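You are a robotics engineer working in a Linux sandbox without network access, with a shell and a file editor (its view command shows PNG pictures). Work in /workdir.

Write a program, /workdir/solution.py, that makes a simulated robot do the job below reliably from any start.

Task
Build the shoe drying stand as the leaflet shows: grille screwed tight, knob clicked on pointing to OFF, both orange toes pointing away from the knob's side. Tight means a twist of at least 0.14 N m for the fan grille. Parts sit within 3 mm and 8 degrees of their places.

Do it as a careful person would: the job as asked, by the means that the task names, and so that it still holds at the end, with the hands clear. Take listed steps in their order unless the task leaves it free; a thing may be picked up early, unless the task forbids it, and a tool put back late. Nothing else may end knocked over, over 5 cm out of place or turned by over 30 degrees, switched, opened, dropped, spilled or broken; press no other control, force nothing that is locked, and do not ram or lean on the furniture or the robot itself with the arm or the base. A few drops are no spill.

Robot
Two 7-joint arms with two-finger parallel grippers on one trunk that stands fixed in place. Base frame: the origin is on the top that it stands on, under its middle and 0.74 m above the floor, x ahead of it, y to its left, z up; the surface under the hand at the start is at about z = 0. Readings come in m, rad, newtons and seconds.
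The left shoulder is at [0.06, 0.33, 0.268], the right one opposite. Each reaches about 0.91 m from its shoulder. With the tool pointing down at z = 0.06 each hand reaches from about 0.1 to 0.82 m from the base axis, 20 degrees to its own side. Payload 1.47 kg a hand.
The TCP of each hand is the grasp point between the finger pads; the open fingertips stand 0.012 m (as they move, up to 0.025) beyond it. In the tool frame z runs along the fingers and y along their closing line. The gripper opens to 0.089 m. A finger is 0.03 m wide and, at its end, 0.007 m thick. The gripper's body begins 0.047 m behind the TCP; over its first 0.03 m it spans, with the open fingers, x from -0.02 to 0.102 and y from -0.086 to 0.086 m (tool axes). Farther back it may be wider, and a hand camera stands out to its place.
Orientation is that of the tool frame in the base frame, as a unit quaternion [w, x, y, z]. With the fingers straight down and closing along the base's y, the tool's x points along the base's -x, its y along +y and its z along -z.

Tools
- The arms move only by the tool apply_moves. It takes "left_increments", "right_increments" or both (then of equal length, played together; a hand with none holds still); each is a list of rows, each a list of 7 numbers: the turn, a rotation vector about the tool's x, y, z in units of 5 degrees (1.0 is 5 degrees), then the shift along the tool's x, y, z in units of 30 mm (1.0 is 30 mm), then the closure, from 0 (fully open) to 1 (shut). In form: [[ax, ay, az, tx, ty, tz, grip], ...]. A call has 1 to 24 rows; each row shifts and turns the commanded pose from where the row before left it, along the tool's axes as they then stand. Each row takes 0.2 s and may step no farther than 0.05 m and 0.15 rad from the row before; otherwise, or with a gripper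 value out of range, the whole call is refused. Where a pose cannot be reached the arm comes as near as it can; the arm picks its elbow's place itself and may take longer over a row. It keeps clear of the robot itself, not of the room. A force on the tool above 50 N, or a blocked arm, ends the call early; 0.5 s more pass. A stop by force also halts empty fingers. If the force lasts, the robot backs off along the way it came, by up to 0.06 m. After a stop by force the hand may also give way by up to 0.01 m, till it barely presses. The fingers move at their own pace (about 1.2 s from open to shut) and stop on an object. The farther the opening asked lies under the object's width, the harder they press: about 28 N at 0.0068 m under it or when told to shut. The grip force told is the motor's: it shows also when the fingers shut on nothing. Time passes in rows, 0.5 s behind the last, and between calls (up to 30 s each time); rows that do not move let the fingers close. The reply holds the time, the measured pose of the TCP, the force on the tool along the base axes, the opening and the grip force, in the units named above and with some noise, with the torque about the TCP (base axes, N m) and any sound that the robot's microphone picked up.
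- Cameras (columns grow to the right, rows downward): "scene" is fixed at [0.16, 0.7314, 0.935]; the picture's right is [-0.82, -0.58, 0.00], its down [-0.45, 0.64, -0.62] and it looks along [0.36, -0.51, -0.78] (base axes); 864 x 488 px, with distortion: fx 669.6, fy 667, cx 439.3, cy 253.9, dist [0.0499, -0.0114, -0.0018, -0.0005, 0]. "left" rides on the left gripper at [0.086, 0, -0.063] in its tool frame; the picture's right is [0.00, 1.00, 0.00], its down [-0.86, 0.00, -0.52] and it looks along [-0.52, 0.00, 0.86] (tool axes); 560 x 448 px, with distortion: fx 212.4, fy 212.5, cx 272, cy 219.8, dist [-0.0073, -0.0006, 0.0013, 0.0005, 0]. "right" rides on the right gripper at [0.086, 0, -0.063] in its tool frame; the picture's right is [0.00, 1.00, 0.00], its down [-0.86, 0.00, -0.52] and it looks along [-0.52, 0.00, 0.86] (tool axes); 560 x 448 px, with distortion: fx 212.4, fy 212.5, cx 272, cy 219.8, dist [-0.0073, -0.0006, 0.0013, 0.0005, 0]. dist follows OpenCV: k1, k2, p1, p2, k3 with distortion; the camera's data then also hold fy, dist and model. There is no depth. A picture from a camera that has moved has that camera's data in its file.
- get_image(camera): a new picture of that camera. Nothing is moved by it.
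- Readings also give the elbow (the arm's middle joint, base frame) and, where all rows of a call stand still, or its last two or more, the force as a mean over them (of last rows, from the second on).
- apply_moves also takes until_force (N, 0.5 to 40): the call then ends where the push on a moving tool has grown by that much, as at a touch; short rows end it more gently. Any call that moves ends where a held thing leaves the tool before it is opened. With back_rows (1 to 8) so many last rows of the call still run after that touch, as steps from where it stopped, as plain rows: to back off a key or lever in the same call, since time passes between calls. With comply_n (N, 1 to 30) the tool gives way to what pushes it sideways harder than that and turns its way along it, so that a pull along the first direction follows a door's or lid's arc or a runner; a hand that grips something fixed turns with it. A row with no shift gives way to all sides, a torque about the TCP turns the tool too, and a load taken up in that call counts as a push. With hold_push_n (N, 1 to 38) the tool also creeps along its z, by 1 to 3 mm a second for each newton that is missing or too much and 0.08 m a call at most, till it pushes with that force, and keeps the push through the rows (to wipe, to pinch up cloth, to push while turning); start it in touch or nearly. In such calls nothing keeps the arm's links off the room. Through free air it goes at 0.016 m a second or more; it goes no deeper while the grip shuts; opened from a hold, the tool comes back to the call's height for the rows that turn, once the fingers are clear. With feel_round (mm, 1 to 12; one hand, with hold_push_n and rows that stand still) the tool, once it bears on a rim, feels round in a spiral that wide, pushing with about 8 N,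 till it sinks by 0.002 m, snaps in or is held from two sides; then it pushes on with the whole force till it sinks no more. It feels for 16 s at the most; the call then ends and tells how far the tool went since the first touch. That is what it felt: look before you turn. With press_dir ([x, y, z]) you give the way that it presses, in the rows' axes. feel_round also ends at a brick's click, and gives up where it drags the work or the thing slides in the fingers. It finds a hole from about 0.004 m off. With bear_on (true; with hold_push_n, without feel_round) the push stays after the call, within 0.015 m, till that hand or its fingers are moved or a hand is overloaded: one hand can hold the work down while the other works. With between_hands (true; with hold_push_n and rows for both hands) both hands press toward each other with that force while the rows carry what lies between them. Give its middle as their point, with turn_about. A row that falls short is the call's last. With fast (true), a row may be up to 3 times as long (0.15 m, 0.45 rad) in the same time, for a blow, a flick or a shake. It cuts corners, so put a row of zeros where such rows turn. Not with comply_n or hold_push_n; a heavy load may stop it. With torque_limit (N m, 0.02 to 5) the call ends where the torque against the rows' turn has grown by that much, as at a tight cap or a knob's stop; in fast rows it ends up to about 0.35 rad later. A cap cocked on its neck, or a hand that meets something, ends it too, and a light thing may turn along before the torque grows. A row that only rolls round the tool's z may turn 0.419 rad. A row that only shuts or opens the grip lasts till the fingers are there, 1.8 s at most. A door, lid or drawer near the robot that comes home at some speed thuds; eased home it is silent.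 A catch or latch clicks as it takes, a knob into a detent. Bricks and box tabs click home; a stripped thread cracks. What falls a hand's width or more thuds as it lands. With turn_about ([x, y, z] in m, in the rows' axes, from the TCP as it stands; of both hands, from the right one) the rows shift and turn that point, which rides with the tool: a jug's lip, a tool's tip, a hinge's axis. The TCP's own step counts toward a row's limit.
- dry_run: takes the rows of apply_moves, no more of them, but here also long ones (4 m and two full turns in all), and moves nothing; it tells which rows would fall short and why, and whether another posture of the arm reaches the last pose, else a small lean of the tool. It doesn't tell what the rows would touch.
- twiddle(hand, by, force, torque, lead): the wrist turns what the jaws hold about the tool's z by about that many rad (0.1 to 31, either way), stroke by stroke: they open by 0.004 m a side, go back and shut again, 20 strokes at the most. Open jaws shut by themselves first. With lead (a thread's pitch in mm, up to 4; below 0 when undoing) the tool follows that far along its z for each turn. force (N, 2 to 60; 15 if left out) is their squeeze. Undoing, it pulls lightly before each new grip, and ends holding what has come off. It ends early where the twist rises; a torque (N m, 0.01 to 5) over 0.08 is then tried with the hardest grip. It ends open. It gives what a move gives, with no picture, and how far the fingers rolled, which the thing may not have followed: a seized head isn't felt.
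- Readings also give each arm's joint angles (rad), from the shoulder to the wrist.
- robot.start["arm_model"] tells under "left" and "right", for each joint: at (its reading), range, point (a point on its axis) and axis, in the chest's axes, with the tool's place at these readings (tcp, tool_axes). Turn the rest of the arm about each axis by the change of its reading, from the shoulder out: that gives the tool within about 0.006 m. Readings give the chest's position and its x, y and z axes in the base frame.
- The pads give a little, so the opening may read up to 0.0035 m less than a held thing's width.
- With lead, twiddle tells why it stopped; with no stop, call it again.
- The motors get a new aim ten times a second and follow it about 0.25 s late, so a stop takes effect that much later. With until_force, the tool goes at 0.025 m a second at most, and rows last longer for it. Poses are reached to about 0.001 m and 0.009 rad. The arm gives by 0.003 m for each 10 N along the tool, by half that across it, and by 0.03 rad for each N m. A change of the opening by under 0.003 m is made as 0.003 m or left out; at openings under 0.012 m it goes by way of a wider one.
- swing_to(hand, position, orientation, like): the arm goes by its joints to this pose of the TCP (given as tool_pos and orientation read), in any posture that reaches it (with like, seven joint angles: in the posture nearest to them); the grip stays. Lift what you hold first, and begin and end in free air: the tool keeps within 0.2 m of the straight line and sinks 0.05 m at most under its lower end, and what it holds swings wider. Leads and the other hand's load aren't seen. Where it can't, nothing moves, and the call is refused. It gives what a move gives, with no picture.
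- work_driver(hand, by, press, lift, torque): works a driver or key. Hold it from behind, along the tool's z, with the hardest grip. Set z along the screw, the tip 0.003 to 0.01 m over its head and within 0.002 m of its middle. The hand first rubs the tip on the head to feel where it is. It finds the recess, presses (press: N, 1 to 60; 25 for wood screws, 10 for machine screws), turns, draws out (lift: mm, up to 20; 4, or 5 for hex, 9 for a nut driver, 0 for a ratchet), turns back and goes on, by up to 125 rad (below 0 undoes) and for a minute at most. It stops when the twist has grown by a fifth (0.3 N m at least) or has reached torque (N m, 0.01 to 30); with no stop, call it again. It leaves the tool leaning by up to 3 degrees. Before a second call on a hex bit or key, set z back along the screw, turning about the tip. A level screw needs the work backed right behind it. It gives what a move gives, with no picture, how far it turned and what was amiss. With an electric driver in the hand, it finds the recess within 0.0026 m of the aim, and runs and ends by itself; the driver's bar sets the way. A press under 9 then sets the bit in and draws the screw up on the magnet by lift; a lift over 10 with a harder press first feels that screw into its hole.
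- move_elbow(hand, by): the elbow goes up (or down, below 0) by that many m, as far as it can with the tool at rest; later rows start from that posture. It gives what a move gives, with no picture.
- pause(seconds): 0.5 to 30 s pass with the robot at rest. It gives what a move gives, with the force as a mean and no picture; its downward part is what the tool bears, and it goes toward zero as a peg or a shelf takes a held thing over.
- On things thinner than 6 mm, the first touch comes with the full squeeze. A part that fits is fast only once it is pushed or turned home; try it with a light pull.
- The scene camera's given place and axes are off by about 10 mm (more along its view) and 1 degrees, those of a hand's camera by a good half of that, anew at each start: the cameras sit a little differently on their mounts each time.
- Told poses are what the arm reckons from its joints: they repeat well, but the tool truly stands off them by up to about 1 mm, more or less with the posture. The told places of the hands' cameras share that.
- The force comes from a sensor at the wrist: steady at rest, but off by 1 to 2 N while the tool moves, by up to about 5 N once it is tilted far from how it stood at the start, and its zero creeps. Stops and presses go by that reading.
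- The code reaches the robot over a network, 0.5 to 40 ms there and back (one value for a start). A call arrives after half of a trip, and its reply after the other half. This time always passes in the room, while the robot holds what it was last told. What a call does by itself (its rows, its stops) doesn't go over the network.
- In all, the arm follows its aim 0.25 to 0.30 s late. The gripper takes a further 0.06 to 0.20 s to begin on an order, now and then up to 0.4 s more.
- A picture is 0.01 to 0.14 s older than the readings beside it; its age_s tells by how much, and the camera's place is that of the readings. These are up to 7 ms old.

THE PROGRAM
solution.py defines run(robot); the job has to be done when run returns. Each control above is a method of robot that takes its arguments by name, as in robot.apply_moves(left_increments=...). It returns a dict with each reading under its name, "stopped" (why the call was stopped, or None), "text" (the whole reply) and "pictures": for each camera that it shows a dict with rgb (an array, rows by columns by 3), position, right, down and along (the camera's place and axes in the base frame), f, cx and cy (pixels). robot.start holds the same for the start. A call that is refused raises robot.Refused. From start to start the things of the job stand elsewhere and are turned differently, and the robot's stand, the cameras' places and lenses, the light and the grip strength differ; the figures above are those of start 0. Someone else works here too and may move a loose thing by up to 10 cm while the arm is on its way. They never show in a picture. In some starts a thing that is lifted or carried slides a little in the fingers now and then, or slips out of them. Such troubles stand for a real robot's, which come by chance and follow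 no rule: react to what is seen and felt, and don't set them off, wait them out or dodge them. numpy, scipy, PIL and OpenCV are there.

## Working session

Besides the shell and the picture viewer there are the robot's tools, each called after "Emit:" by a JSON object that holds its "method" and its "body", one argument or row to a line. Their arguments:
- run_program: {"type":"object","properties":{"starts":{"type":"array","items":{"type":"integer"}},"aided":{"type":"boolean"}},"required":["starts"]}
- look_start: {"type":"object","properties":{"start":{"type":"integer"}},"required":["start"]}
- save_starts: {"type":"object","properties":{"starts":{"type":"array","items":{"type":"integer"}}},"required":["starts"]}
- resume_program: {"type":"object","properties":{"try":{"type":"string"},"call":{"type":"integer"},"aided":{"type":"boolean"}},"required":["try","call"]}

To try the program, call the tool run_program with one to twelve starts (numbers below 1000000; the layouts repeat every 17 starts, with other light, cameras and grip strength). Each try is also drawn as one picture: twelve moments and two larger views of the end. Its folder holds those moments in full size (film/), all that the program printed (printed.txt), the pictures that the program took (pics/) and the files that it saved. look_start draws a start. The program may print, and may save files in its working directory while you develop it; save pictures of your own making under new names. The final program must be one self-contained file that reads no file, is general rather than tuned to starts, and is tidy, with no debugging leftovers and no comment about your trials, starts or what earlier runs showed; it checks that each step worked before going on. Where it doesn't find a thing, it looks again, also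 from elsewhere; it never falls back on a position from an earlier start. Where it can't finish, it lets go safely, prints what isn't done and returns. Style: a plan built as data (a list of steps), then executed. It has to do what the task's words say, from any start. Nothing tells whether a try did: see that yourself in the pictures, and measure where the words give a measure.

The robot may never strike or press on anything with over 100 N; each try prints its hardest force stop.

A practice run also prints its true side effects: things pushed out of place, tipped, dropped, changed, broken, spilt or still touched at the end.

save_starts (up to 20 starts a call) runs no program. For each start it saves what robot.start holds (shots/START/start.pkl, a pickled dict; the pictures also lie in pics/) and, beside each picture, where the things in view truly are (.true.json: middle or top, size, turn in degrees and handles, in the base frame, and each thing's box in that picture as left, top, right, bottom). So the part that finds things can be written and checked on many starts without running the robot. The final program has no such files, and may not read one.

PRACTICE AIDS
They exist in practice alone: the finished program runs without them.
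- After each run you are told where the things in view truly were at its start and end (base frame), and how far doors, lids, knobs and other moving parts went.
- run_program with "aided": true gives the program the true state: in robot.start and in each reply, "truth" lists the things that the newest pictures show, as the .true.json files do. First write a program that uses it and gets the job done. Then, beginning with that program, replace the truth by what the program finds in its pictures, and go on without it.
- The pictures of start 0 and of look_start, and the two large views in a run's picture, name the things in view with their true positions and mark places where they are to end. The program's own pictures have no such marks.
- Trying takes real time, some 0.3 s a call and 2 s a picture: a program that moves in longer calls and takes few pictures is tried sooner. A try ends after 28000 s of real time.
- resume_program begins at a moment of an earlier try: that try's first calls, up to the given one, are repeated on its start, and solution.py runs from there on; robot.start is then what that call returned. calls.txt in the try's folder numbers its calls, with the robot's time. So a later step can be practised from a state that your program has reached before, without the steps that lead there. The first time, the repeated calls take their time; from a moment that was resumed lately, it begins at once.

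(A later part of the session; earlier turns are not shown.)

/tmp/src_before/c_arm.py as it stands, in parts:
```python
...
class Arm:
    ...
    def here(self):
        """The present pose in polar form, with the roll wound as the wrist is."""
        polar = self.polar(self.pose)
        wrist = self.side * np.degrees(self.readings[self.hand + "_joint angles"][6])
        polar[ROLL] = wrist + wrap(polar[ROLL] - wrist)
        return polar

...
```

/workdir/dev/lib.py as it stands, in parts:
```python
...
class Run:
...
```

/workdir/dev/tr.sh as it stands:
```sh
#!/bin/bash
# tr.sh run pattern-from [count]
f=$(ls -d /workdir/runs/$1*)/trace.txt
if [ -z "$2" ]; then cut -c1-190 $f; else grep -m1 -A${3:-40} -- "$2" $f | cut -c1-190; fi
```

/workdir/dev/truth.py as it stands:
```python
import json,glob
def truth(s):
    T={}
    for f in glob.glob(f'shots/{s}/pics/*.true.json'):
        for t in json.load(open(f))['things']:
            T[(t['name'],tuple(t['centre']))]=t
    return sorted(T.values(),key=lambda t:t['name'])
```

```bash
cd /workdir && ls runs | tail -20; ls runs/016_start4 runs/016_start4/film | head -40; dev/tr.sh 016_start4 | head -150
```

```text
011_start20
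011_start21
011_start22
011_start23
011_start25
012_start26
012_start27
012_start29
012_start30
012_start31
012_start32
012_start33
013_start0
014_start0
015_start0
016_start1
016_start2
016_start3
016_start4
017_start1
runs/016_start4:
calls.txt
cams.pkl
film
film.png
pics
printed.txt
rec.pkl
solution.py
trace.txt

runs/016_start4/film:
00_0s.png
01_24s.png
02_72s.png
03_96s.png
04_140s.png
05_178s.png
06_248s.png
07_365s.png
08_501s.png
09_618s.png
10_804s.png
11_815s.png
SURVEY
TAKE #38 t=60.9 paddle right [  0.47  18.95   0.07  -0.     0.   -14.12] cost 0.0
    held p16 w=0.016 err=[ 0.  -0.5 -0. ] yaw=0.5 tilt=0 grip [-0.2  0.6 72. ]
  SETDOWN [ 0.37 63.54  0.07 -0.   -0.   31.29]
    regauge p17 sup=0.85 SLID [-0.   0.  -1.4 -0.   0.1  0. ] err=[0.2 0.4 1.1] yaw=-0.2 tilt=0
    #54 r {'until_force': 3} z=0.0722 F=[0.4, 0.4, 0.2] M=[-0.05, 0.05, 0.0] w=0.016 force
TAKE #57 t=96.9 base right [  0.68  13.71   0.08   0.23 -10.     1.29] cost 0.1
    held p19 w=0.0528 err=[ 0.4 -0.1 -0. ] yaw=0.0 tilt=0 grip [ 5.7 27.1 82.2]
TAKE #69 t=116.7 base right [ 0.6  14.77  0.08 -0.   -0.    0.23] cost 0.0
    held p21 w=0.052 err=[-0.4 -0.  -0. ] yaw=-0.1 tilt=0 grip [20.8 24.8 80.1]
TAKE #80 t=132.8 nozzle left [ 0.47  4.17  0.05 -0.    0.   -7.28] cost 0.0
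    held p24 w=0.034 err=[-1.8  0.4  0.1] yaw=0.5 tilt=0 grip [-3.9  0.5 51.7]
  SETDOWN [  0.32 -17.93   0.05   0.08  -0.14 -15.18]
    regauge p25 sup=0.81  err=[-1.5  0.5  0.5] yaw=-0.4 tilt=0
    #98 l {'until_force': 3} z=0.0517 F=[-0.1, -0.2, 0.6] M=[-0.01, -0.04, 0.01] w=0.034 force
TAKE #101 t=162.8 paddle left [  0.66 -12.32   0.07  -0.    -0.    63.93] cost 0.1
    held p28 w=0.016 err=[-0.7  0.  -0. ] yaw=-0.2 tilt=0 grip [-1.1  0.1 71.7]
  SETDOWN [  0.53 -22.66   0.07  -0.11   0.02  14.26]
    regauge p29 sup=0.76  err=[-1.1  0.2 -0.1] yaw=-0.5 tilt=0
    #118 l {'until_force': 3} z=0.0717 F=[-0.1, -0.3, 0.3] M=[-0.02, -0.01, 0.01] w=0.016 force
TAKE #121 t=185.7 fan wheel right [ 0.41 43.08  0.05 -0.   -0.    1.92] cost 0.0
    held p32 w=0.014 err=[ 0.3 -0.6 -0. ] yaw=0 tilt=0 grip [-0.6  0.2 48.1]
  INSERT fan wheel [  0.55  17.49   0.1   -0.19  -0.28 -11.69] home z=0.1001
    regauge p33 sup=0.42  err=[ 0.4 -0.6  0.3] yaw=0 tilt=0
    #141 r {'hold_push_n': 14, 'comply_n': 2} z=0.1003 F=[-0.5, -0.4, 13.6] M=[-0.01, 0.13, 0.0] w=0.014
    gauge fan wheel p34 1.2 sup=0.89 err=[ 0.3 -0.6  1.2] yaw=0 tilt=0
TAKE #145 t=222.1 grille right [ 0.32 35.59  0.03 -0.    0.   -5.59] cost 0.0
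    held p36 w=0.0592 err=[-0.5 -1.1 -0. ] yaw=0 tilt=0 grip [-0.7  0.5 28.4]
  INSERT grille [ 0.55 17.56  0.1  -0.04  0.34 21.5 ] home z=0.0994
    regauge p37 sup=0.65  err=[-0.4 -1.4  0.3] yaw=0 tilt=0
    #163 r {'until_force': 6} z=0.1063 F=[-1.9, -0.8, -0.3] M=[-0.09, 0.05, 0.02] w=0.0592 force
    gauge grille p38 7.2 sup=0.81 err=[1.  0.  1.2] yaw=0 tilt=0
TAKE #166 t=242.8 grille right [ 0.55 17.47  0.11 -0.    0.   -2.47] cost 0.5
    held p40 w=0.0588 err=[ 0.8 -0.3  1.2] yaw=0 tilt=0 grip [ 0.6  0.6 27.8]
    #174 r {'hold_push_n': 6, 'comply_n': 3, 'torque_limit': 0.22} z=0.1054 F=[-1.1, 0.1, 6.2] M=[-0.09, 0.19, 0.04] w=0.0588
    #175 r {'by': 15, 'force': 20, 'torque': 0.22, 'lead': 3} z=0.1011 F=[0.1, 0.6, 0.0] M=[-0.09, 0.02, 0.02] w=0.0732 fingers rolled: 10.856 strokes: 6 stopped: the twist at the wrist rose
    gauge grille p41 0.7 sup=0.80 err=[ 0.7 -1.2  0.7] yaw=0 tilt=0
TAKE #178 t=311.9 knob right [ 0.63 50.04  0.03 -0.   -0.   54.96] cost 0.5
    held p43 w=0.0276 err=[ 0.8 -0.4  0. ] yaw=0.9 tilt=0 grip [ 0.6  0.5 30. ]
  INSERT knob [  0.49  13.34   0.08   0.    -0.16 -81.7 ] home z=0.0820
    regauge p44 sup=0.72  err=[-0.7 -0.1  0.1] yaw=1.4 tilt=0
    #197 r {'hold_push_n': 14, 'comply_n': 2} z=0.0837 F=[-2.4, -0.4, 14.9] M=[-0.1, 0.12, 0.0] w=0.0276
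    gauge knob p45 1.3 sup=0.77 err=[-0.3  0.1 -0.7] yaw=0.6 tilt=0
    #209 r {'hold_push_n': 15, 'comply_n': 2} z=0.0957 F=[-1.4, -0.3, 14.7] M=[-0.09, 0.1, 0.01] w=0.0
    #211 r {'hold_push_n': 24, 'comply_n': 2} z=0.0955 F=[-0.5, 0.8, 22.5] M=[-0.04, 0.03, 0.01] w=0.0
    #213 r {'hold_push_n': 31, 'comply_n': 2} z=0.0945 F=[-0.8, 0.4, 28.3] M=[-0.04, -0.04, 0.01] w=0.0 heard: snap
    gauge knob p47 0.7 sup=0.82 err=[ 0.5 -0.6  0.7] yaw=-0.8 tilt=0
TAKE #217 t=365.8 filter right [  0.36   5.85   0.05  -0.     0.   -40.22] cost 0.5
    held p49 w=0.012 err=[-2.1  0.1  0. ] yaw=-0.2 tilt=0 grip [-0.2  0.7 53.2]
  INSERT filter [  0.6   22.29   0.11   0.16   0.02 -54.14] home z=0.1052
    regauge p50 sup=0.63  err=[-0.9  0.   0.1] yaw=0.4 tilt=0
    #235 r {'until_force': 6} z=0.1184 F=[-0.8, 2.2, 0.8] M=[0.05, 0.08, 0.05] w=0.012 force
    #236 r {'hold_push_n': 14, 'comply_n': 2} z=0.1051 F=[1.8, 1.9, 10.9] M=[0.08, 0.04, -0.04] w=0.012
    gauge filter p51 0.5 sup=0.72 err=[-1.6  0.3  0.5] yaw=-0.7 tilt=1
TAKE #240 t=391.9 long duct right [ 0.4  24.04  0.08 -0.   -0.   19.62] cost 0.0
    held p53 w=0.034 err=[-0.7 -1.  -0. ] yaw=-0.5 tilt=0 grip [-0.3  0.7 81.9]
  INSERT front long duct [  0.45   7.46   0.13   0.26   0.02 -39.19] home z=0.1339
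    regauge p54 sup=0.60  err=[-0.4 -0.5 -0.3] yaw=0.1 tilt=0
    #258 r {'hold_push_n': 14, 'comply_n': 2} z=0.1339 F=[-3.0, -0.9, 14.0] M=[-0.1, -0.05, 0.01] w=0.034
    gauge front long duct p55 0.3 sup=0.73 err=[-0.6 -0.3  0.3] yaw=-0.0 tilt=0
TAKE #262 t=418.4 long duct right [ 0.48 57.34  0.08 -0.   -0.   33.1 ] cost 0.0
    held p57 w=0.034 err=[ 0.9 -1.8 -0. ] yaw=0.5 tilt=0 grip [ 0.6  0.3 82.4]
  INSERT rear long duct [  0.56   7.41   0.13  -0.27   0.32 -39.16] home z=0.1344
    regauge p58 sup=0.50  err=[-1.4  0.2  0.7] yaw=0.3 tilt=0
    #280 r {'hold_push_n': 14, 'comply_n': 2} z=0.1342 F=[-3.1, 0.4, 13.3] M=[-0.05, -0.03, -0.05] w=0.034
    gauge rear long duct p59 1.1 sup=0.60 err=[-0.1 -0.8  1.1] yaw=0.3 tilt=0
TAKE #284 t=447.6 long duct right [  0.58  40.32   0.08  -0.     0.   -66.45] cost 0.2
    held p61 w=0.034 err=[-1.  -0.1  0. ] yaw=-0.2 tilt=0 grip [-1.2  0.2 81.8]
  INSERT front long duct [ 0.65 25.8   0.13 -0.16  0.16 32.72] home z=0.1338
    regauge p62 sup=0.58  err=[-0.3 -0.8 -0.5] yaw=-0.6 tilt=0
    #302 r {'hold_push_n': 14, 'comply_n': 2} z=0.1341 F=[-1.4, -1.1, 12.2] M=[0.22, 0.16, 0.0] w=0.034
    gauge front long duct p63 1.4 sup=0.75 err=[0.8 0.2 1.4] yaw=1.0 tilt=0
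TAKE #306 t=475.1 long duct left [  0.46 -13.44   0.08  -0.    -0.     9.69] cost 0.0
    held p65 w=0.034 err=[-2.2 -0.1 -0. ] yaw=0.5 tilt=0 grip [-1.5  0.2 82.5]
  SETDOWN [  0.37 -43.91   0.08   0.25  -0.06  10.16]
    regauge p66 sup=0.52  err=[-2.1  2.1  0.2] yaw=0.3 tilt=0
    #324 l {'until_force': 3} z=0.0825 F=[-0.2, -0.2, 0.3] M=[0.01, -0.01, 0.02] w=0.034 force
TAKE #327 t=507.2 long duct right [ 0.48 56.58  0.08 -0.    0.   -0.4 ] cost 0.0
    held p69 w=0.034 err=[ 0.7 -1.  -0. ] yaw=0.3 tilt=0 grip [-0.5  0.6 82.4]
  INSERT rear long duct [ 0.64 15.9   0.13 -0.08 -0.14 42.47] home z=0.1344
    regauge p70 sup=0.62 SLID [ 0.2  0.   3.4 -0.   0.3 -0. ] err=[ 0.8 -1.   0.8] yaw=0.4 tilt=0
    #349 r {'hold_push_n': 14, 'comply_n': 2} z=0.1381 F=[0.2, -1.0, 12.3] M=[0.2, 0.1, 0.01] w=0.034
    gauge rear long duct p71 2.0 sup=0.70 err=[0.8 0.4 2. ] yaw=0.1 tilt=0
TAKE #353 t=547.0 short duct right [ 0.57 47.95  0.06 -0.   -0.   44.99] cost 0.0
    held p73 w=0.034 err=[ 0.9 -1.2 -0.5] yaw=-0.4 tilt=0 grip [-0.7  0.1 57.1]
  INSERT short duct [  0.56   7.27   0.19  -0.46  -0.04 -39.05] home z=0.1891
    #365 r {} z=0.2314 F=[0.2, 0.2, -0.2] M=[-0.02, 0.05, 0.01] w=0.0 heard: thud the held thing left the tool
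!!! TROUBLE #365 p73 the right arm did not get there: stopped in row 6 (right hand): the held thing left the tool; the commanded pose is now the measured one
LOOK AT [0.52 0.01 0.23]
      review short duct p77 n4 0.02/351 err=[-50.3  54.1  -0.5] yaw=20.2 tilt=0
TAKE #377 t=587.1 short duct right [ 0.57 40.45  0.06 -0.   -0.   29.75] cost 0.2
    held p79 w=0.034 err=[ 0.5 -1.5 -0.5] yaw=0.7 tilt=0 grip [-1.3  0.6 57.6]
  INSERT short duct [  0.56   7.15   0.19   0.03  -0.11 -38.65] home z=0.1896
    regauge p80 sup=0.63  err=[-1.4  0.  -0.4] yaw=0.3 tilt=0
    #395 r {'until_force': 6} z=0.2054 F=[0.2, -0.3, 0.5] M=[0.05, 0.06, 0.02] w=0.034 force
    #396 r {'hold_push_n': 12, 'comply_n': 2} z=0.2055 F=[-0.1, -0.4, 11.5] M=[0.13, 0.2, 0.02] w=0.034
    #401 r {'until_force': 6} z=0.2054 F=[-0.1, 0.1, 0.4] M=[0.02, 0.06, 0.02] w=0.034 force
    #402 r {'hold_push_n': 12, 'comply_n': 2} z=0.2053 F=[-0.3, -0.1, 11.7] M=[0.05, 0.2, 0.02] w=0.034
    #408 r {'hold_push_n': 14, 'comply_n': 2} z=0.1896 F=[-1.8, -0.3, 12.6] M=[-0.05, 0.02, -0.01] w=0.034
    gauge short duct p81 2.9 sup=0.71 err=[ 0.8 -1.1  2.4] yaw=-0.6 tilt=0
TAKE #412 t=639.6 short duct right [  0.41  -4.51   0.06  -0.     0.   -52.66] cost 0.2
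    held p83 w=0.034 err=[-0.8  0.8 -0.5] yaw=-0.5 tilt=0 grip [-0.5  0.5 57. ]
  INSERT short duct [ 0.65 15.84  0.19  0.08  0.22 43.02] home z=0.1890
    regauge p84 sup=0.60  err=[-0.4 -1.6  0. ] yaw=-0.2 tilt=0
    #431 r {'hold_push_n': 14, 'comply_n': 2} z=0.189 F=[-1.6, -1.2, 13.3] M=[-0.14, 0.11, 0.04] w=0.034
    gauge short duct p85 1.6 sup=0.82 err=[0.3 0.  1.1] yaw=-0.1 tilt=0
TAKE #435 t=671.1 nozzle right [  0.64  61.33   0.05   0.     0.   -94.71] cost 0.4
    held p87 w=0.034 err=[-1.2  0.3  0.1] yaw=0.0 tilt=0 grip [-3.5  0.3 50.9]
  INSERT nozzle [  0.56   7.1    0.24  -0.19  -0.17 -38.93] home z=0.2379
    regauge p88 sup=0.79  err=[-1.5  0.  -0.1] yaw=0.1 tilt=0
    #452 r {'hold_push_n': 14, 'comply_n': 2} z=0.2377 F=[-1.3, 0.0, 13.1] M=[-0.1, 0.11, 0.0] w=0.034
    gauge nozzle p89 1.6 sup=0.85 err=[-0.3 -1.1  1.7] yaw=-0.8 tilt=0
TAKE #456 t=699.5 nozzle right [ 0.56 33.48  0.05 -0.    0.   -4.9 ] cost 0.0
      review base p90 n1 0.36/222 err=[ 3.1 -1.8 -0. ] yaw=1.2 tilt=0
    held p91 w=0.034 err=[-0.7 -1.2  0.1] yaw=-0.4 tilt=0 grip [ 2.2  0.4 51.5]
  INSERT nozzle [  0.65  15.63   0.24  -0.09  -0.31 133.45] home z=0.2385
    regauge p92 sup=0.58  err=[1.3 0.3 0.5] yaw=0.1 tilt=0
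    #473 r {'hold_push_n': 14, 'comply_n': 2} z=0.2384 F=[-0.8, -0.6, 13.5] M=[-0.07, 0.03, 0.01] w=0.034
    gauge nozzle p93 -0.1 sup=0.82 err=[ 1.7 -0.3  0. ] yaw=0.5 tilt=0
TAKE #477 t=727.5 paddle right [ 0.37 63.55  0.07 -0.   -0.   30.99] cost 0.0
    held p95 w=0.016 err=[ 0.6 -0.9 -0. ] yaw=0.1 tilt=0 grip [-0.6  0.  71.6]
  INSERT paddle [ 0.45  7.5   0.2  -0.11 -0.12 50.8 ] home z=0.2036
    regauge p96 sup=0.80 SLID [-0.2  0.   2.5 -0.   0.9  0. ] err=[-0.5 -0.5  0.6] yaw=0.2 tilt=0
    #494 r {'hold_push_n': 14, 'comply_n': 2} z=0.2072 F=[-1.0, -0.2, 13.2] M=[0.1, 0.11, 0.02] w=0.016
    #496 r {'hold_push_n': 21, 'comply_n': 2} z=0.207 F=[-0.4, 0.2, 19.6] M=[0.12, -0.24, 0.0] w=0.016
    gauge paddle p97 1.4 sup=0.83 err=[0.2 0.1 1.4] yaw=-0.2 tilt=0
TAKE #500 t=760.7 paddle right [  0.67  42.79   0.07  -0.     0.   -50.33] cost 0.1
    held p99 w=0.016 err=[-0.2 -0.5 -0. ] yaw=-0.3 tilt=0 grip [ 0.   0.7 72.1]
  INSERT paddle [ 0.65 25.68  0.2   0.02  0.16 32.59] home z=0.2041
    regauge p100 sup=0.69 SLID [-0.1  0.   3.1  0.   0.3 -0. ] err=[ 0.3 -1.   0.9] yaw=0.2 tilt=0
    #517 r {'hold_push_n': 14, 'comply_n': 2} z=0.2088 F=[-1.6, -0.2, 13.5] M=[0.0, 0.01, 0.03] w=0.016
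    #519 r {'hold_push_n': 21, 'comply_n': 2} z=0.2086 F=[-1.5, -0.1, 20.4] M=[0.03, -0.02, 0.01] w=0.016
    gauge paddle p101 1.2 sup=0.65 err=[0.3 0.1 1.2] yaw=-0.1 tilt=0
LOOK AT [ 0.61 -0.18  0.04]
    gauge grille p105 0.3 sup=0.80 err=[ 0.4 -0.6  0.3] yaw=0 tilt=0
    gauge knob p105 0.2 sup=0.83 err=[ 0.4 -0.3  0.2] yaw=-0.5 tilt=0
    gauge filter p105 0.8 sup=0.77 err=[-0.4  0.3  0.8] yaw=0.2 tilt=1
    gauge rear long duct p105 1.7 sup=0.71 err=[ 0.3 -0.4  1.7] yaw=0.4 tilt=0
    gauge rear long duct p105 1.3 sup=0.69 err=[ 0.4 -0.7  1.3] yaw=-0.0 tilt=0
    gauge front long duct p105 0.0 sup=0.63 err=[0.3 0.5 0. ] yaw=-0.7 tilt=0
    gauge front long duct p105 0.0 sup=0.61 err=[-0.1  0.1  0. ] yaw=-0.1 tilt=0
    gauge short duct p105 -0.0 sup=0.76 err=[-0.3 -0.3 -0.5] yaw=0.6 tilt=0
    gauge short duct p105 1.6 sup=0.64 err=[-0.3  0.2  1.1] yaw=-2.4 tilt=0
    gauge nozzle p105 0.7 sup=0.77 err=[ 0.6 -0.2  0.8] yaw=-0.1 tilt=0
    gauge nozzle p105 0.1 sup=0.76 err=[-0.5 -0.7  0.2] yaw=-0.6 tilt=0
    gauge paddle p105 0.7 sup=0.79 err=[0.  0.3 0.7] yaw=-0.1 tilt=0
    gauge paddle p105 0.8 sup=0.77 err=[-0.5 -0.3  0.8] yaw=0.4 tilt=0
```

View /workdir/start0/pics/000_scene.png

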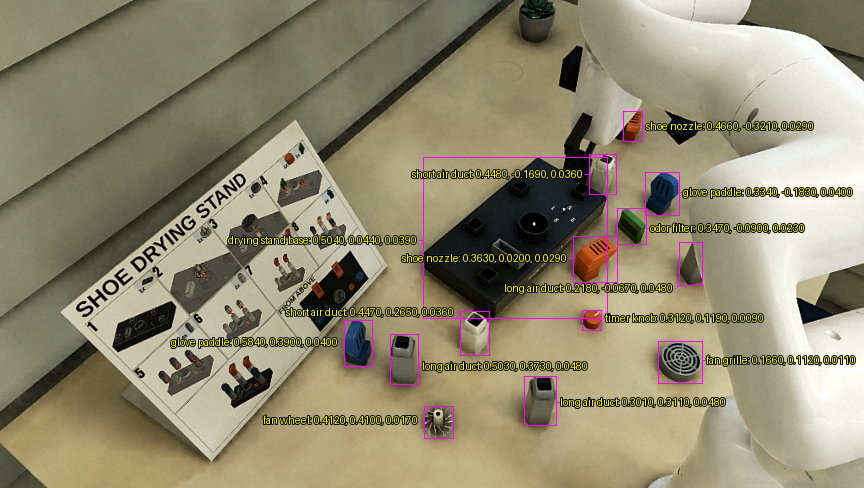

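```bash
cd /workdir && cat runs/016_start2/printed.txt | cut -c1-260 | head; python - <<'E'
exec(open('dev/lib.py').read())
R=Run('016_start2')
for h in HANDS: print(h,[np.round(r,2) for r in R.start['arm_model'][h]['range']])
rd=dict(R.start)
n0=None
for i,(n,kw,r) in enumerate(R.L):
    if isinstance(r,dict) and 'joint 1' in r['text'] and n=='apply_moves': n0=i;break
print(n0,len(R.L))
last=None
for i,(n,kw,r) in enumerate(R.L[:n0+4]):
    if isinstance(r,dict) and 'right_joint angles' in r and 'right_increments' in kw and n=='apply_moves':
        rd={**rd,**r};a=Arm(None,'right',dict(R.start));a.readings=rd
        q=np.array(r['right_joint angles'])
        if last is None or abs(q-last)[:4].max()>.35 or i>n0-3: print(i,a.here.round(2),q,np.round(r['right_elbow'],2));last=q
E
```

```text
Trouble at 'put the short ducts on the rear long ducts': the right arm did not get there: it fell short
Trouble at 'have the base within reach': there is no way to draw the base near
Trouble at 'have the base within reach': there is no way to draw the base near
Trouble at 'have the base within reach': there is no way to draw the base near
Trouble at 'have the base within reach': there is no way to draw the base near
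Trouble at 'have the base within reach': there is no way to draw the base near
Trouble at 'have the base within reach': there is no way to draw the base near
Trouble at 'have the base within reach': there is no way to draw the base near
Trouble at 'have the base within reach': there is no way to draw the base near
Not done: have the base within reach; lay out the parts that are hard to get at; put the fan wheel on its pin; set the grille on the housing; screw the grille tight; set the knob on its shaft, pointing to OFF; click the knob on; put the filter in its slot; put
left [array([-3.05,  3.05]), array([-2.02,  2.06]), array([-3.05,  3.05]), array([-0.05,  3.16]), array([-3.05,  3.05]), array([-1.66,  3.11]), array([-3.05,  3.05])]
right [array([-3.05,  3.05]), array([-2.02,  2.06]), array([-3.05,  3.05]), array([-0.05,  3.16]), array([-3.05,  3.05]), array([-1.66,  3.11]), array([-3.05,  3.05])]
332 336
0 [  0.3  -64.93   0.37   0.22   0.12 120.11] [-0.02 -0.86 -0.65  2.14 -0.48  1.73 -1.52] [-0.14 -0.36  0.49]
21 [  0.4   24.89   0.36   0.05   0.1  150.18] [ 1.02 -0.3  -0.48  1.93 -0.14  1.48 -2.49] [ 0.06 -0.38  0.56]
26 [ 0.38 14.99  0.34  0.11 -0.01  9.83] [ 0.56 -0.35 -0.25  2.06 -0.08  1.42 -0.09] [ 0.02 -0.37  0.56]
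30 [   0.44   34.87    0.34    0.11    0.   -144.98] [ 0.39 -0.13  0.2   1.86  0.03  1.41  2.51] [ 0.07 -0.32  0.56]
32 [   0.56   35.08    0.34   -0.17   -0.19 -100.01] [ 0.42  0.31  0.24  1.33 -0.08  1.5   1.79] [ 0.18 -0.26  0.53]
36 [  0.56  30.04   0.33  -0.07  -0.09 139.98] [-0.    0.36  0.68  1.36 -0.23  1.5  -2.3 ] [ 0.2  -0.3   0.53]
40 [  0.74  15.64   0.33  -0.17 -19.64  -0.83] [ 0.21  0.79  0.16  0.72 -0.14  1.3   0.06] [ 0.3  -0.27  0.44]
41 [  0.74  15.61   0.15  -0.52 -19.95  -0.67] [ 0.18  0.79  0.14  1.24 -0.16  0.77  0.1 ] [ 0.3  -0.28  0.44]
49 [  0.38  28.05   0.2   -4.34 -19.29 -13.36] [ 0.31 -0.51  0.22  2.71  0.04  0.59  0.24] [-0.04 -0.35  0.55]
53 [  0.38  28.1    0.08  -4.75 -19.76 -13.27] [ 0.07 -0.15  0.43  2.84 -0.22  0.1   0.46] [ 0.06 -0.31  0.57]
59 [ 0.55 46.21  0.15  0.08  0.47 -1.44] [ 0.46  0.38  0.4   1.81 -0.17  0.99  0.14] [ 0.19 -0.24  0.52]
85 [ 0.34 48.38  0.14 -0.2  -0.16 -3.45] [ 0.43 -0.34  0.42  2.62  0.18  0.84 -0.08] [ 0.   -0.33  0.56]
89 [ 0.34 48.15  0.03 -0.1   0.05 -3.12] [ 0.37  0.03  0.47  2.71 -0.04  0.41  0.09] [ 0.1  -0.29  0.56]
93 [ 0.34 48.23  0.15 -0.1   0.05 -3.2 ] [ 0.42 -0.34  0.42  2.61  0.18  0.86 -0.09] [ 0.   -0.33  0.56]
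94 [ 0.6  30.67  0.15 -0.02 -0.11 10.44] [ 0.29  0.52  0.3   1.59 -0.17  1.05 -0.07] [ 0.24 -0.26  0.5 ]
112 [   0.6    30.75    0.1     0.58    0.03 -120.75] [ 0.66  0.57 -0.16  1.64  0.12  0.94  2.03] [ 0.22 -0.21  0.49]
115 [   0.6    30.7     0.36    0.58    0.03 -120.7 ] [ 0.63  0.51 -0.17  0.97  0.09  1.66  2.06] [ 0.22 -0.23  0.5 ]
116 [   0.3   -64.83    0.36   -0.1     0.05 -119.98] [-0.23 -0.75 -0.56  2.17 -0.38  1.64  2.53] [-0.11 -0.32  0.51]
144 [  0.43 -18.6    0.36  -0.19   0.17 -47.89] [ 0.59 -0.23 -0.8   1.83 -0.17  1.48  0.98] [ 0.05 -0.38  0.56]
145 [ 0.55 25.21  0.36  0.1  -0.23 20.18] [ 0.85  0.32 -0.53  1.29  0.16  1.56 -0.45] [ 0.17 -0.25  0.53]
146 [ 0.55 25.03  0.12 -0.22  0.24 19.74] [ 0.89  0.45 -0.51  1.84  0.26  0.93 -0.52] [ 0.19 -0.22  0.51]
172 [  0.63  36.61   0.17  -0.28   0.2  -35.35] [ 1.02  0.68 -0.55  1.35  0.35  1.22  0.42] [ 0.2  -0.16  0.47]
185 [  0.39  27.98   0.15  -0.01  -0.36 -13.39] [ 1.09 -0.21 -0.59  2.48 -0.15  0.84  0.35] [ 0.08 -0.36  0.56]
194 [  0.54  18.97   0.2    0.22  -0.07 -17.48] [ 0.99  0.33 -0.74  1.8   0.25  1.11  0.13] [ 0.16 -0.24  0.53]
205 [  0.54  18.92   0.36  -0.25  -0.76 -16.97] [ 0.91  0.27 -0.7   1.4   0.17  1.52  0.18] [ 0.16 -0.26  0.54]
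206 [  0.3  -65.15   0.36   0.06   0.15 -16.83] [ 0.05 -0.92 -0.67  2.15 -0.53  1.76  0.93] [-0.15 -0.37  0.48]
255 [ 0.59  8.87  0.36  0.08  0.14 42.82] [ 2.67 -0.73 -1.9   1.   -0.71  1.8  -0.41] [ 0.27 -0.38  0.48]
256 [ 0.59  8.61  0.14  0.08  0.14 42.98] [ 2.45 -0.87 -1.96  1.59 -0.83  1.27 -0.27] [ 0.27 -0.44  0.44]
264 [  0.64  22.3    0.2   -0.08  -0.21 -21.16] [ 2.96 -0.87 -2.14  1.19 -0.71  1.42  0.71] [ 0.31 -0.33  0.44]
277 [  0.65  -7.36   0.2   -0.03  -0.11 -34.12] [ 2.51 -0.83 -2.27  1.18 -0.61  1.39  0.89] [ 0.28 -0.44  0.44]
286 [  0.65  22.41   0.23  -0.23  -0.28 -20.81] [ 2.99 -0.86 -2.13  1.1  -0.7   1.51  0.68] [ 0.3  -0.32  0.44]
330 [  0.64  22.36   0.25  -0.24   0.34 -20.64] [ 2.99 -0.89 -2.04  1.03 -0.77  1.6   0.69] [ 0.31 -0.32  0.44]
332 [  0.62  22.27   0.35  -0.13   0.3  -20.44] [ 3.06 -0.95 -1.67  0.75 -1.06  1.96  0.7 ] [ 0.31 -0.3   0.43]
333 [  0.62  22.27   0.35  -0.24   0.34 -20.55] [ 3.07 -0.95 -1.68  0.72 -1.06  1.97  0.69] [ 0.3  -0.29  0.43]
334 [  0.62  22.2    0.36   0.11  -0.04 -20.48] [ 3.07 -0.94 -1.67  0.72 -1.06  1.97  0.69] [ 0.3  -0.3   0.44]
335 [  0.3  -65.26   0.36   0.19  -0.17 -20.45] [ 0.62 -1.34 -0.68  2.09 -0.81  2.14  1.42] [-0.14 -0.52  0.38]
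```

```bash
cd /workdir && python - <<'E'
exec(open('dev/lib.py').read())
for run in ['015_start0','016_start1','016_start2','016_start3','016_start4']:
  R=Run(run)
  for h in HANDS:
    rd=dict(R.start);Q=[];prev=False
    for i,(n,kw,r) in enumerate(R.L):
        if isinstance(r,dict) and h+'_joint angles' in r and n!='dry_run':
            rd={**rd,**r};q=np.array(r[h+'_joint angles']);Q.append(np.r_[q,r[h+'_elbow'][2]])
            fl=q[0]>1.9 or q[0]<-1 or r[h+'_elbow'][2]<.36
            if fl!=prev:
                a=Arm(None,h,dict(R.start));a.readings=rd;print('   ',i,'FLIP' if fl else 'back',a.here.round(2),q,np.round(r[h+'_elbow'],2))
            prev=fl
    Q=np.array(Q);print(run,h,Q.min(0),Q.max(0))
E
```

```text
    42 FLIP [ 0.36 12.66  0.36  0.21  0.47 17.47] [-1.07 -0.51  0.63  2.03  0.29  1.54  0.01] [0.04 0.22 0.54]
    51 back [  0.5  -34.2    0.17  -0.06  -0.15  14.17] [-0.48  0.38  1.18  2.01 -0.42  1.01  0.55] [0.2  0.35 0.53]
    65 FLIP [  0.24 -64.2    0.14   0.38  -0.15   4.46] [-1.35  0.92  2.46  2.88 -0.6   1.12  0.57] [0.14 0.53 0.48]
    97 back [  0.33 -39.87   0.14   0.13  -0.34 -35.33] [-0.38 -0.7   1.04  2.62  0.7   1.04 -1.18] [-0.08  0.22  0.51]
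    106 FLIP [  0.52 -41.9    0.15  -0.04   0.16  73.12] [-1.27 -0.92  1.67  1.88  0.95  1.31  0.65] [0.04 0.09 0.44]
    145 back [  0.51 -55.68   0.17  -0.24   0.08  34.12] [-0.97 -0.8   1.65  1.92  0.85  1.28  0.02] [-0.02  0.12  0.47]
    146 FLIP [  0.47 -26.63   0.17  -0.26   0.02  19.52] [-1.3  -0.72  1.54  2.09  0.78  1.21 -0.23] [0.06 0.13 0.49]
    209 back [ 0.24 -4.15  0.14  0.32  0.14 42.95] [-0.87 -1.15  0.9   2.85  0.82  1.34  0.05] [-0.07  0.11  0.42]
    217 FLIP [  0.54 -24.57   0.26  -0.2   -0.44  17.57] [-1.78 -0.44  2.    1.65  0.42  1.31  0.02] [0.14 0.2  0.52]
    332 back [  0.37 -64.95   0.36   0.22   0.12 120.13] [-0.18 -0.71  0.89  1.98  0.53  1.65  1.58] [-0.1   0.26  0.51]
    341 FLIP [  0.6  -35.81   0.28   0.42   0.4   29.16] [-1.88 -0.66  2.14  1.25  0.54  1.51  0.22] [0.16 0.15 0.48]
    351 back [  0.36 -63.19   0.09  -0.16   0.04  -2.98] [-0.96  0.25  2.03  2.62 -0.36  0.66  0.21] [0.13 0.34 0.56]
    360 FLIP [  0.36 -63.4    0.14  -0.16   0.04  -2.93] [-1.02  0.45  2.14  2.55 -0.48  0.91  0.32] [0.15 0.39 0.54]
    362 back [  0.36 -63.34   0.11   0.28   0.43  -2.42] [-0.96  0.33  2.05  2.59 -0.43  0.77  0.29] [0.14 0.36 0.55]
    369 FLIP [  0.36 -63.64   0.28  -0.1   -0.06  -2.79] [-1.06  0.61  2.37  2.27 -0.42  1.36  0.35] [0.16 0.43 0.53]
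    370 back [  0.55 -24.37   0.28   0.66  -0.12  17.72] [-0.41  0.44  1.06  1.56 -0.4   1.38  0.57] [0.21 0.35 0.52]
    388 FLIP [ 0.3  64.93  0.36 -0.1  -0.35 -2.93] [-1.   -0.61 -0.09  2.2  -0.05  1.54  0.01] [-0.01  0.23  0.54]
    458 back [  0.53   6.68   0.36   0.06   0.41 -76.89] [-0.33  0.19  0.24  1.43 -0.04  1.54 -1.31] [0.16 0.35 0.55]
015_start0 left [-1.98 -1.19 -0.48  0.94 -0.74  0.44 -2.5   0.41] [1.06 0.92 2.59 3.02 1.05 1.95 2.5  0.57]
    205 FLIP [  0.3  -65.15   0.36   0.03  -0.11 -39.4 ] [-1.38 -0.61  0.17  2.19  0.1   1.55  0.58] [ 0.04 -0.2   0.54]
    232 back [ 0.22 33.04  0.36 -0.08  0.24 18.04] [-0.21 -0.98  0.39  2.31  0.33  1.77 -0.81] [-0.15 -0.26  0.47]
    253 FLIP [  0.3  -65.03   0.36   0.05  -0.22 -39.6 ] [-1.35 -0.61  0.15  2.2   0.09  1.54  0.59] [ 0.04 -0.21  0.54]
    301 back [  0.36 -31.53   0.36   0.07  -0.09  38.18] [-0.78 -0.41  0.17  2.05  0.07  1.49 -0.74] [ 0.02 -0.27  0.56]
015_start0 right [-1.38 -1.06 -0.83  0.73 -0.59  0.52 -2.48  0.43] [1.45 0.81 1.36 3.04 0.67 1.82 2.53 0.57]
    20 FLIP [   0.3    65.08    0.36   -0.01   -0.23 -120.11] [-1.46 -0.62  0.22  2.19  0.13  1.55 -2.24] [0.06 0.2  0.54]
016_start1 left [-2.5  -1.62 -0.26  0.82 -0.41  1.22 -2.69  0.25] [0.68 0.49 1.54 2.54 1.57 2.05 2.47 0.56]
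016_start1 right [-0.61 -0.87 -0.65  0.73 -0.48  0.25 -2.5   0.38] [1.04 0.99 0.62 2.73 0.3  1.72 2.51 0.56]
    20 FLIP [   0.3    64.95    0.36   -0.01   -0.23 -120.48] [-1.46 -0.62  0.22  2.19  0.13  1.55 -2.25] [0.06 0.2  0.54]
    119 back [   0.56  -42.99    0.36   -0.08    0.08 -136.89] [ 0.01  0.53  1.12  1.22 -0.47  1.66 -2.12] [0.23 0.28 0.51]
016_start2 left [-1.46 -0.7  -0.41  0.72 -0.79  0.64 -2.65  0.43] [0.69 0.83 1.12 2.9  0.13 1.77 2.47 0.57]
    255 FLIP [ 0.59  8.87  0.36  0.08  0.14 42.82] [ 2.67 -0.73 -1.9   1.   -0.71  1.8  -0.41] [ 0.27 -0.38  0.48]
    335 back [  0.3  -65.26   0.36   0.19  -0.17 -20.45] [ 0.62 -1.34 -0.68  2.09 -0.81  2.14  1.42] [-0.14 -0.52  0.38]
016_start2 right [-0.24 -1.34 -2.35  0.72 -1.06  0.1  -2.49  0.38] [3.07 0.88 0.68 2.84 0.52 2.14 2.53 0.57]
    42 FLIP [ 0.27 14.31  0.36  0.22  0.35 15.71] [-1.13 -0.84  0.52  2.22  0.38  1.69 -0.2 ] [0.   0.15 0.5 ]
    53 back [   0.39    3.96    0.2     0.11    0.04 -135.03] [-0.81 -0.33  0.69  2.38  0.24  1.03 -2.55] [0.05 0.27 0.56]
    57 FLIP [ 0.27 14.14  0.2   0.   -0.11 15.88] [-1.23 -1.01  0.8   2.66  0.67  1.37 -0.36] [0.02 0.1  0.45]
    201 back [  0.32 -24.18   0.36   0.11  -0.01 -32.12] [-0.8  -0.88  0.72  2.12  0.54  1.74 -1.18] [-0.05  0.16  0.48]
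    210 FLIP [  0.42 -21.07   0.2    0.32   0.12  20.84] [-1.23 -0.93  1.28  2.2   0.89  1.4  -0.33] [0.03 0.1  0.45]
    392 back [  0.24  -0.82   0.26   0.08  -0.35 -12.73] [-0.88 -1.09  0.6   2.6   0.53  1.54 -0.82] [-0.07  0.13  0.44]
    402 FLIP [  0.47 -35.53   0.23   0.12   0.23  34.96] [-1.1  -0.6   1.46  1.98  0.62  1.29  0.14] [0.03 0.16 0.51]
016_start3 left [-2.75 -1.09 -0.5   0.66 -0.71  0.65 -2.55  0.39] [1.07 1.16 2.64 2.99 1.01 1.96 2.52 0.56]
    183 FLIP [ 0.41 45.87  0.2  -0.14 -0.22 33.99] [-1.08  0.43  1.98  2.28 -0.45  1.09 -0.23] [ 0.15 -0.4   0.54]
    197 back [  0.46  32.72   0.36  -0.57  -0.04 -33.07] [-0.8  -0.2   1.25  1.72  0.17  1.49  0.43] [ 0.07 -0.27  0.56]
    198 FLIP [  0.3  -64.92   0.36  -0.41  -0.24 -32.95] [-1.41 -0.61  0.19  2.19  0.1   1.55  0.45] [ 0.05 -0.2   0.54]
    243 back [ 0.44 22.17  0.2  -0.05  0.22 44.83] [-0.74 -0.12  1.1   2.19  0.13  1.02 -0.88] [ 0.08 -0.29  0.56]
    248 FLIP [  0.3  -64.88   0.36   0.    -0.11 119.9 ] [-1.27 -0.6   0.1   2.19  0.06  1.54 -2.15] [ 0.03 -0.21  0.54]
    276 back [ 0.62 27.06  0.36  0.02  0.11  5.21] [ 0.18  0.75  0.75  0.69 -0.5   1.82  0.08] [ 0.28 -0.25  0.46]
    366 FLIP [  0.3  -64.81   0.36  -0.22  -0.24 119.94] [-2.77  1.12  2.42  2.11 -0.69  1.94 -1.24] [-0.16 -0.45  0.43]
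    451 back [  0.57  33.93   0.36  -0.25   0.06 135.05] [-0.18  0.71  1.38  1.15 -0.71  1.77 -1.98] [ 0.26 -0.31  0.48]
    526 FLIP [  0.3  -64.96   0.36  -0.07   0.09   9.52] [-1.41 -0.61  0.19  2.19  0.11  1.55 -0.29] [ 0.05 -0.2   0.54]
    553 back [ 0.59 19.49  0.36  0.11 -0.01  9.23] [-0.17  0.6   0.9   1.01 -0.46  1.71  0.07] [ 0.26 -0.32  0.49]
    623 FLIP [  0.3  -65.27   0.36  -0.2   -0.36 -12.07] [-1.23 -0.6   0.06  2.2   0.03  1.54  0.17] [ 0.02 -0.21  0.54]
016_start3 right [-2.77 -1.31 -0.82  0.69 -0.75  0.39 -2.5   0.37] [1.44 1.12 2.42 3.02 1.08 1.94 2.53 0.57]
    122 FLIP [ 0.3  64.89  0.36 -0.2  -0.16 14.08] [-1.33 -0.61  0.14  2.2   0.08  1.54  0.15] [0.04 0.21 0.54]
    310 back [  0.46 -13.28   0.36   0.02  -0.11   9.73] [-0.71 -0.1   0.89  1.74  0.08  1.47  0.11] [0.09 0.3  0.56]
    328 FLIP [ 0.3  64.96  0.36 -0.26 -0.25 10.25] [-1.09 -0.6  -0.04  2.2  -0.02  1.54  0.2 ] [0.   0.22 0.54]
    368 back [  0.56 -35.07   0.36  -0.12  -0.1  134.88] [-0.03  0.46  0.94  1.22 -0.37  1.63  2.57] [0.22 0.29 0.52]
    378 FLIP [   0.3    64.99    0.36   -0.     -0.11 -119.65] [-2.51  1.33  2.46  2.09 -0.82  2.14 -1.04] [-0.14  0.52  0.38]
016_start4 left [-2.51 -0.61 -0.45  1.14 -1.05  0.51 -2.5   0.38] [1.04 1.33 2.46 2.77 0.47 2.14 2.62 0.57]
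016_start4 right [-0.76 -0.89 -0.66  0.7  -0.5   0.39 -2.48  0.42] [1.1  0.86 0.82 2.77 0.25 1.78 2.51 0.57]
```

```bash
cd /workdir && for r in 016_start1 016_start2 016_start3; do echo == $r; grep -B1 -A9 "INSERT knob" runs/$r/trace.txt | cut -c1-170 | head -34; done; cat runs/017_start1/printed.txt | cut -c1-200 | head -30
```

```text
== 016_start1
    held p31 w=0.0276 err=[-0.3  0.6  0. ] yaw=-2.8 tilt=0 grip [-0.8  0.5 30.2]
  INSERT knob [ 0.5  24.61  0.08  0.    0.11 57.6 ] home z=0.0822
    regauge p32 sup=0.54 SLID [ 0.1 -0.   3.5 -0.   1.3 -0. ] err=[ 0.2 -0.6  0.1] yaw=-19.6 tilt=0
    #134 r {'until_force': 6} z=0.0878 F=[0.0, -0.2, 0.7] M=[0.02, 0.01, 0.01] w=0.0276 force
    #135 r {'hold_push_n': 14, 'comply_n': 2} z=0.0875 F=[-2.2, -1.3, 15.0] M=[0.03, 0.11, 0.0] w=0.0276
    gauge knob p33 inf sup=0.84 err=[-0.4  0.3 -0.1] yaw=-1.3 tilt=0
!!! TROUBLE #139 p33 the knob does not sit rightly
LOOK AT [ 0.52 -0.12  0.06]
TAKE #148 t=270.6 knob right [ 0.5  24.44  0.08 -0.   -0.   35.56] cost 1.2
    held p39 w=0.0281 err=[-0.4 -1.2 -0.1] yaw=0.8 tilt=0 grip [-0.3  0.5 30.7]
  INSERT knob [ 0.5  24.54  0.08 -0.03 -0.11 16.52] home z=0.0827
    regauge p40 sup=0.77 SLID [ 0.4 -0.   4.   0.  -0.9  0. ] err=[-0.3 -1.2 -0.5] yaw=-2.1 tilt=1
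    #165 r {'until_force': 6} z=0.0978 F=[-0.1, -0.1, 0.0] M=[0.01, -0.04, 0.01] w=0.0281 force
    #166 r {'hold_push_n': 12, 'comply_n': 2} z=0.0875 F=[-1.1, -2.0, 10.5] M=[0.06, -0.03, 0.01] w=0.0281
    #168 r {'hold_push_n': 14, 'comply_n': 2} z=0.0874 F=[-0.5, -1.5, 13.6] M=[0.09, -0.02, 0.01] w=0.0281
    gauge knob p41 1.6 sup=0.74 err=[-0.5 -0.8 -0.4] yaw=-0.1 tilt=0
    #179 r {'until_force': 4} z=0.0958 F=[0.0, -0.3, 2.0] M=[0.04, -0.01, 0.0] w=0.0 force
    #180 r {'hold_push_n': 15, 'comply_n': 2} z=0.0955 F=[-1.8, -1.1, 15.2] M=[0.01, 0.1, 0.01] w=0.0
    #182 r {'hold_push_n': 24, 'comply_n': 2} z=0.0954 F=[-1.9, -0.4, 24.7] M=[0.01, 0.06, 0.01] w=0.0
    #184 r {'hold_push_n': 31, 'comply_n': 2} z=0.0943 F=[-1.6, -0.5, 29.5] M=[0.13, -0.02, 0.01] w=0.0 heard: snap
== 016_start2
    held p31 w=0.0276 err=[ 0.6  0.7 -0. ] yaw=-0.5 tilt=0 grip [-0.8  0.4 31.1]
  INSERT knob [  0.66 -40.2    0.08   0.04   0.16  30.72] home z=0.0831
    regauge p32 sup=0.65  err=[-0.9  0.2  0.5] yaw=-0.5 tilt=0
    #135 l {'until_force': 6} z=0.0952 F=[0.3, 0.2, 0.8] M=[0.03, 0.06, -0.01] w=0.0276 force
    #136 l {'hold_push_n': 12, 'comply_n': 2} z=0.0844 F=[-1.4, 3.2, 11.6] M=[0.05, 0.18, -0.01] w=0.0276
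    #138 l {'hold_push_n': 14, 'comply_n': 2} z=0.0844 F=[0.8, 0.8, 13.2] M=[-0.06, 0.1, -0.01] w=0.0276
    gauge knob p33 0.6 sup=0.80 err=[-1.4  0.1 -1.4] yaw=-0.6 tilt=0
    #152 r {'hold_push_n': 15, 'comply_n': 2} z=0.0956 F=[0.0, 0.6, 14.0] M=[-0.05, 0.18, -0.01] w=0.0
    #154 r {'hold_push_n': 24, 'comply_n': 2} z=0.0953 F=[-1.3, -0.5, 23.8] M=[-0.02, 0.12, 0.0] w=0.0
    #156 r {'hold_push_n': 31, 'comply_n': 2} z=0.0942 F=[0.6, -0.3, 29.8] M=[-0.07, 0.15, 0.02] w=0.0 heard: snap
    gauge knob p35 0.4 sup=0.83 err=[-0.3 -0.6  0.4] yaw=-0.5 tilt=0
== 016_start3
    held p32 w=0.028 err=[ 0.2 -0.5  0. ] yaw=-0.4 tilt=0 grip [-0.3  0.3 30.6]
  INSERT knob [  0.49  38.79   0.08   0.24   0.33 -40.17] home z=0.0826
    regauge p33 sup=0.71  err=[-1.   0.2 -0.1] yaw=-0.1 tilt=0
    #130 r {'hold_push_n': 14, 'comply_n': 2} z=0.084 F=[0.2, -0.6, 13.2] M=[-0.04, 0.04, -0.01] w=0.028
    gauge knob p34 1.7 sup=0.74 err=[-0.6  0.2 -0.3] yaw=-0.4 tilt=0
    #141 r {'until_force': 4} z=0.0959 F=[0.0, -0.1, 0.7] M=[0.0, -0.01, 0.0] w=0.0 force
    #142 r {'hold_push_n': 15, 'comply_n': 2} z=0.0956 F=[-1.2, -0.6, 14.5] M=[-0.09, 0.08, 0.0] w=0.0
    #144 r {'hold_push_n': 24, 'comply_n': 2} z=0.0953 F=[-1.0, -1.0, 23.8] M=[-0.03, 0.02, -0.01] w=0.0
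    #146 r {'hold_push_n': 31, 'comply_n': 2} z=0.0945 F=[-1.6, -1.0, 31.1] M=[0.0, 0.04, 0.01] w=0.0 heard: snap
    gauge knob p36 1.6 sup=0.66 err=[ 0.4 -0.3  1.6] yaw=-1.4 tilt=0
TAKE #150 t=269.1 filter right [  0.24  34.56   0.05  -0.     0.   -66.66] cost 0.3
start [0.506, -0.1279, 0.1183] [0.0, -0.4, 0.1] [0.06, -0.01, 0.01] 0.04 [0.001, 0.967, 0.256, -0.003] None []
[([0.517, -0.123, 0.061], -98.0)]
down [0.5058, -0.1278, 0.083] [0.0, 0.0, -0.1] [0.0, -0.01, 0.01] 0.04 [0.001, 0.967, 0.256, -0.003] None []
shut [0.5062, -0.1286, 0.083] [0.8, -2.5, 0.3] [0.01, -0.02, -0.01] 0.0276 [0.002, 0.967, 0.256, -0.003] None []
[([0.517, -0.123, 0.061], -98.0)]
turn [0.5065, -0.1291, 0.083] [1.2, -3.0, 0.1] [0.02, -0.04, -0.06] 0.0276 [0.002, 0.961, 0.278, -0.004] None []
[([0.517, -0.123, 0.061], -95.0)]
turn [0.5068, -0.1296, 0.0831] [2.1, -4.1, 0.3] [0.04, 0.01, -0.08] 0.0276 [0.002, 0.953, 0.304, -0.004] None []
[([0.517, -0.123, 0.061], -92.0)]
turn [0.5071, -0.1301, 0.0831] [2.1, -4.2, 0.3] [0.08, 0.01, -0.09] 0.0276 [0.002, 0.945, 0.328, -0.004] None []
[([0.517, -0.123, 0.061], -89.0)]
open [0.5071, -0.1301, 0.083] [-0.3, -0.2, 0.4] [0.03, -0.05, 0.0] 0.04 [0.002, 0.945, 0.327, -0.004] None []
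[([0.517, -0.123, 0.061], -89.0)]
```

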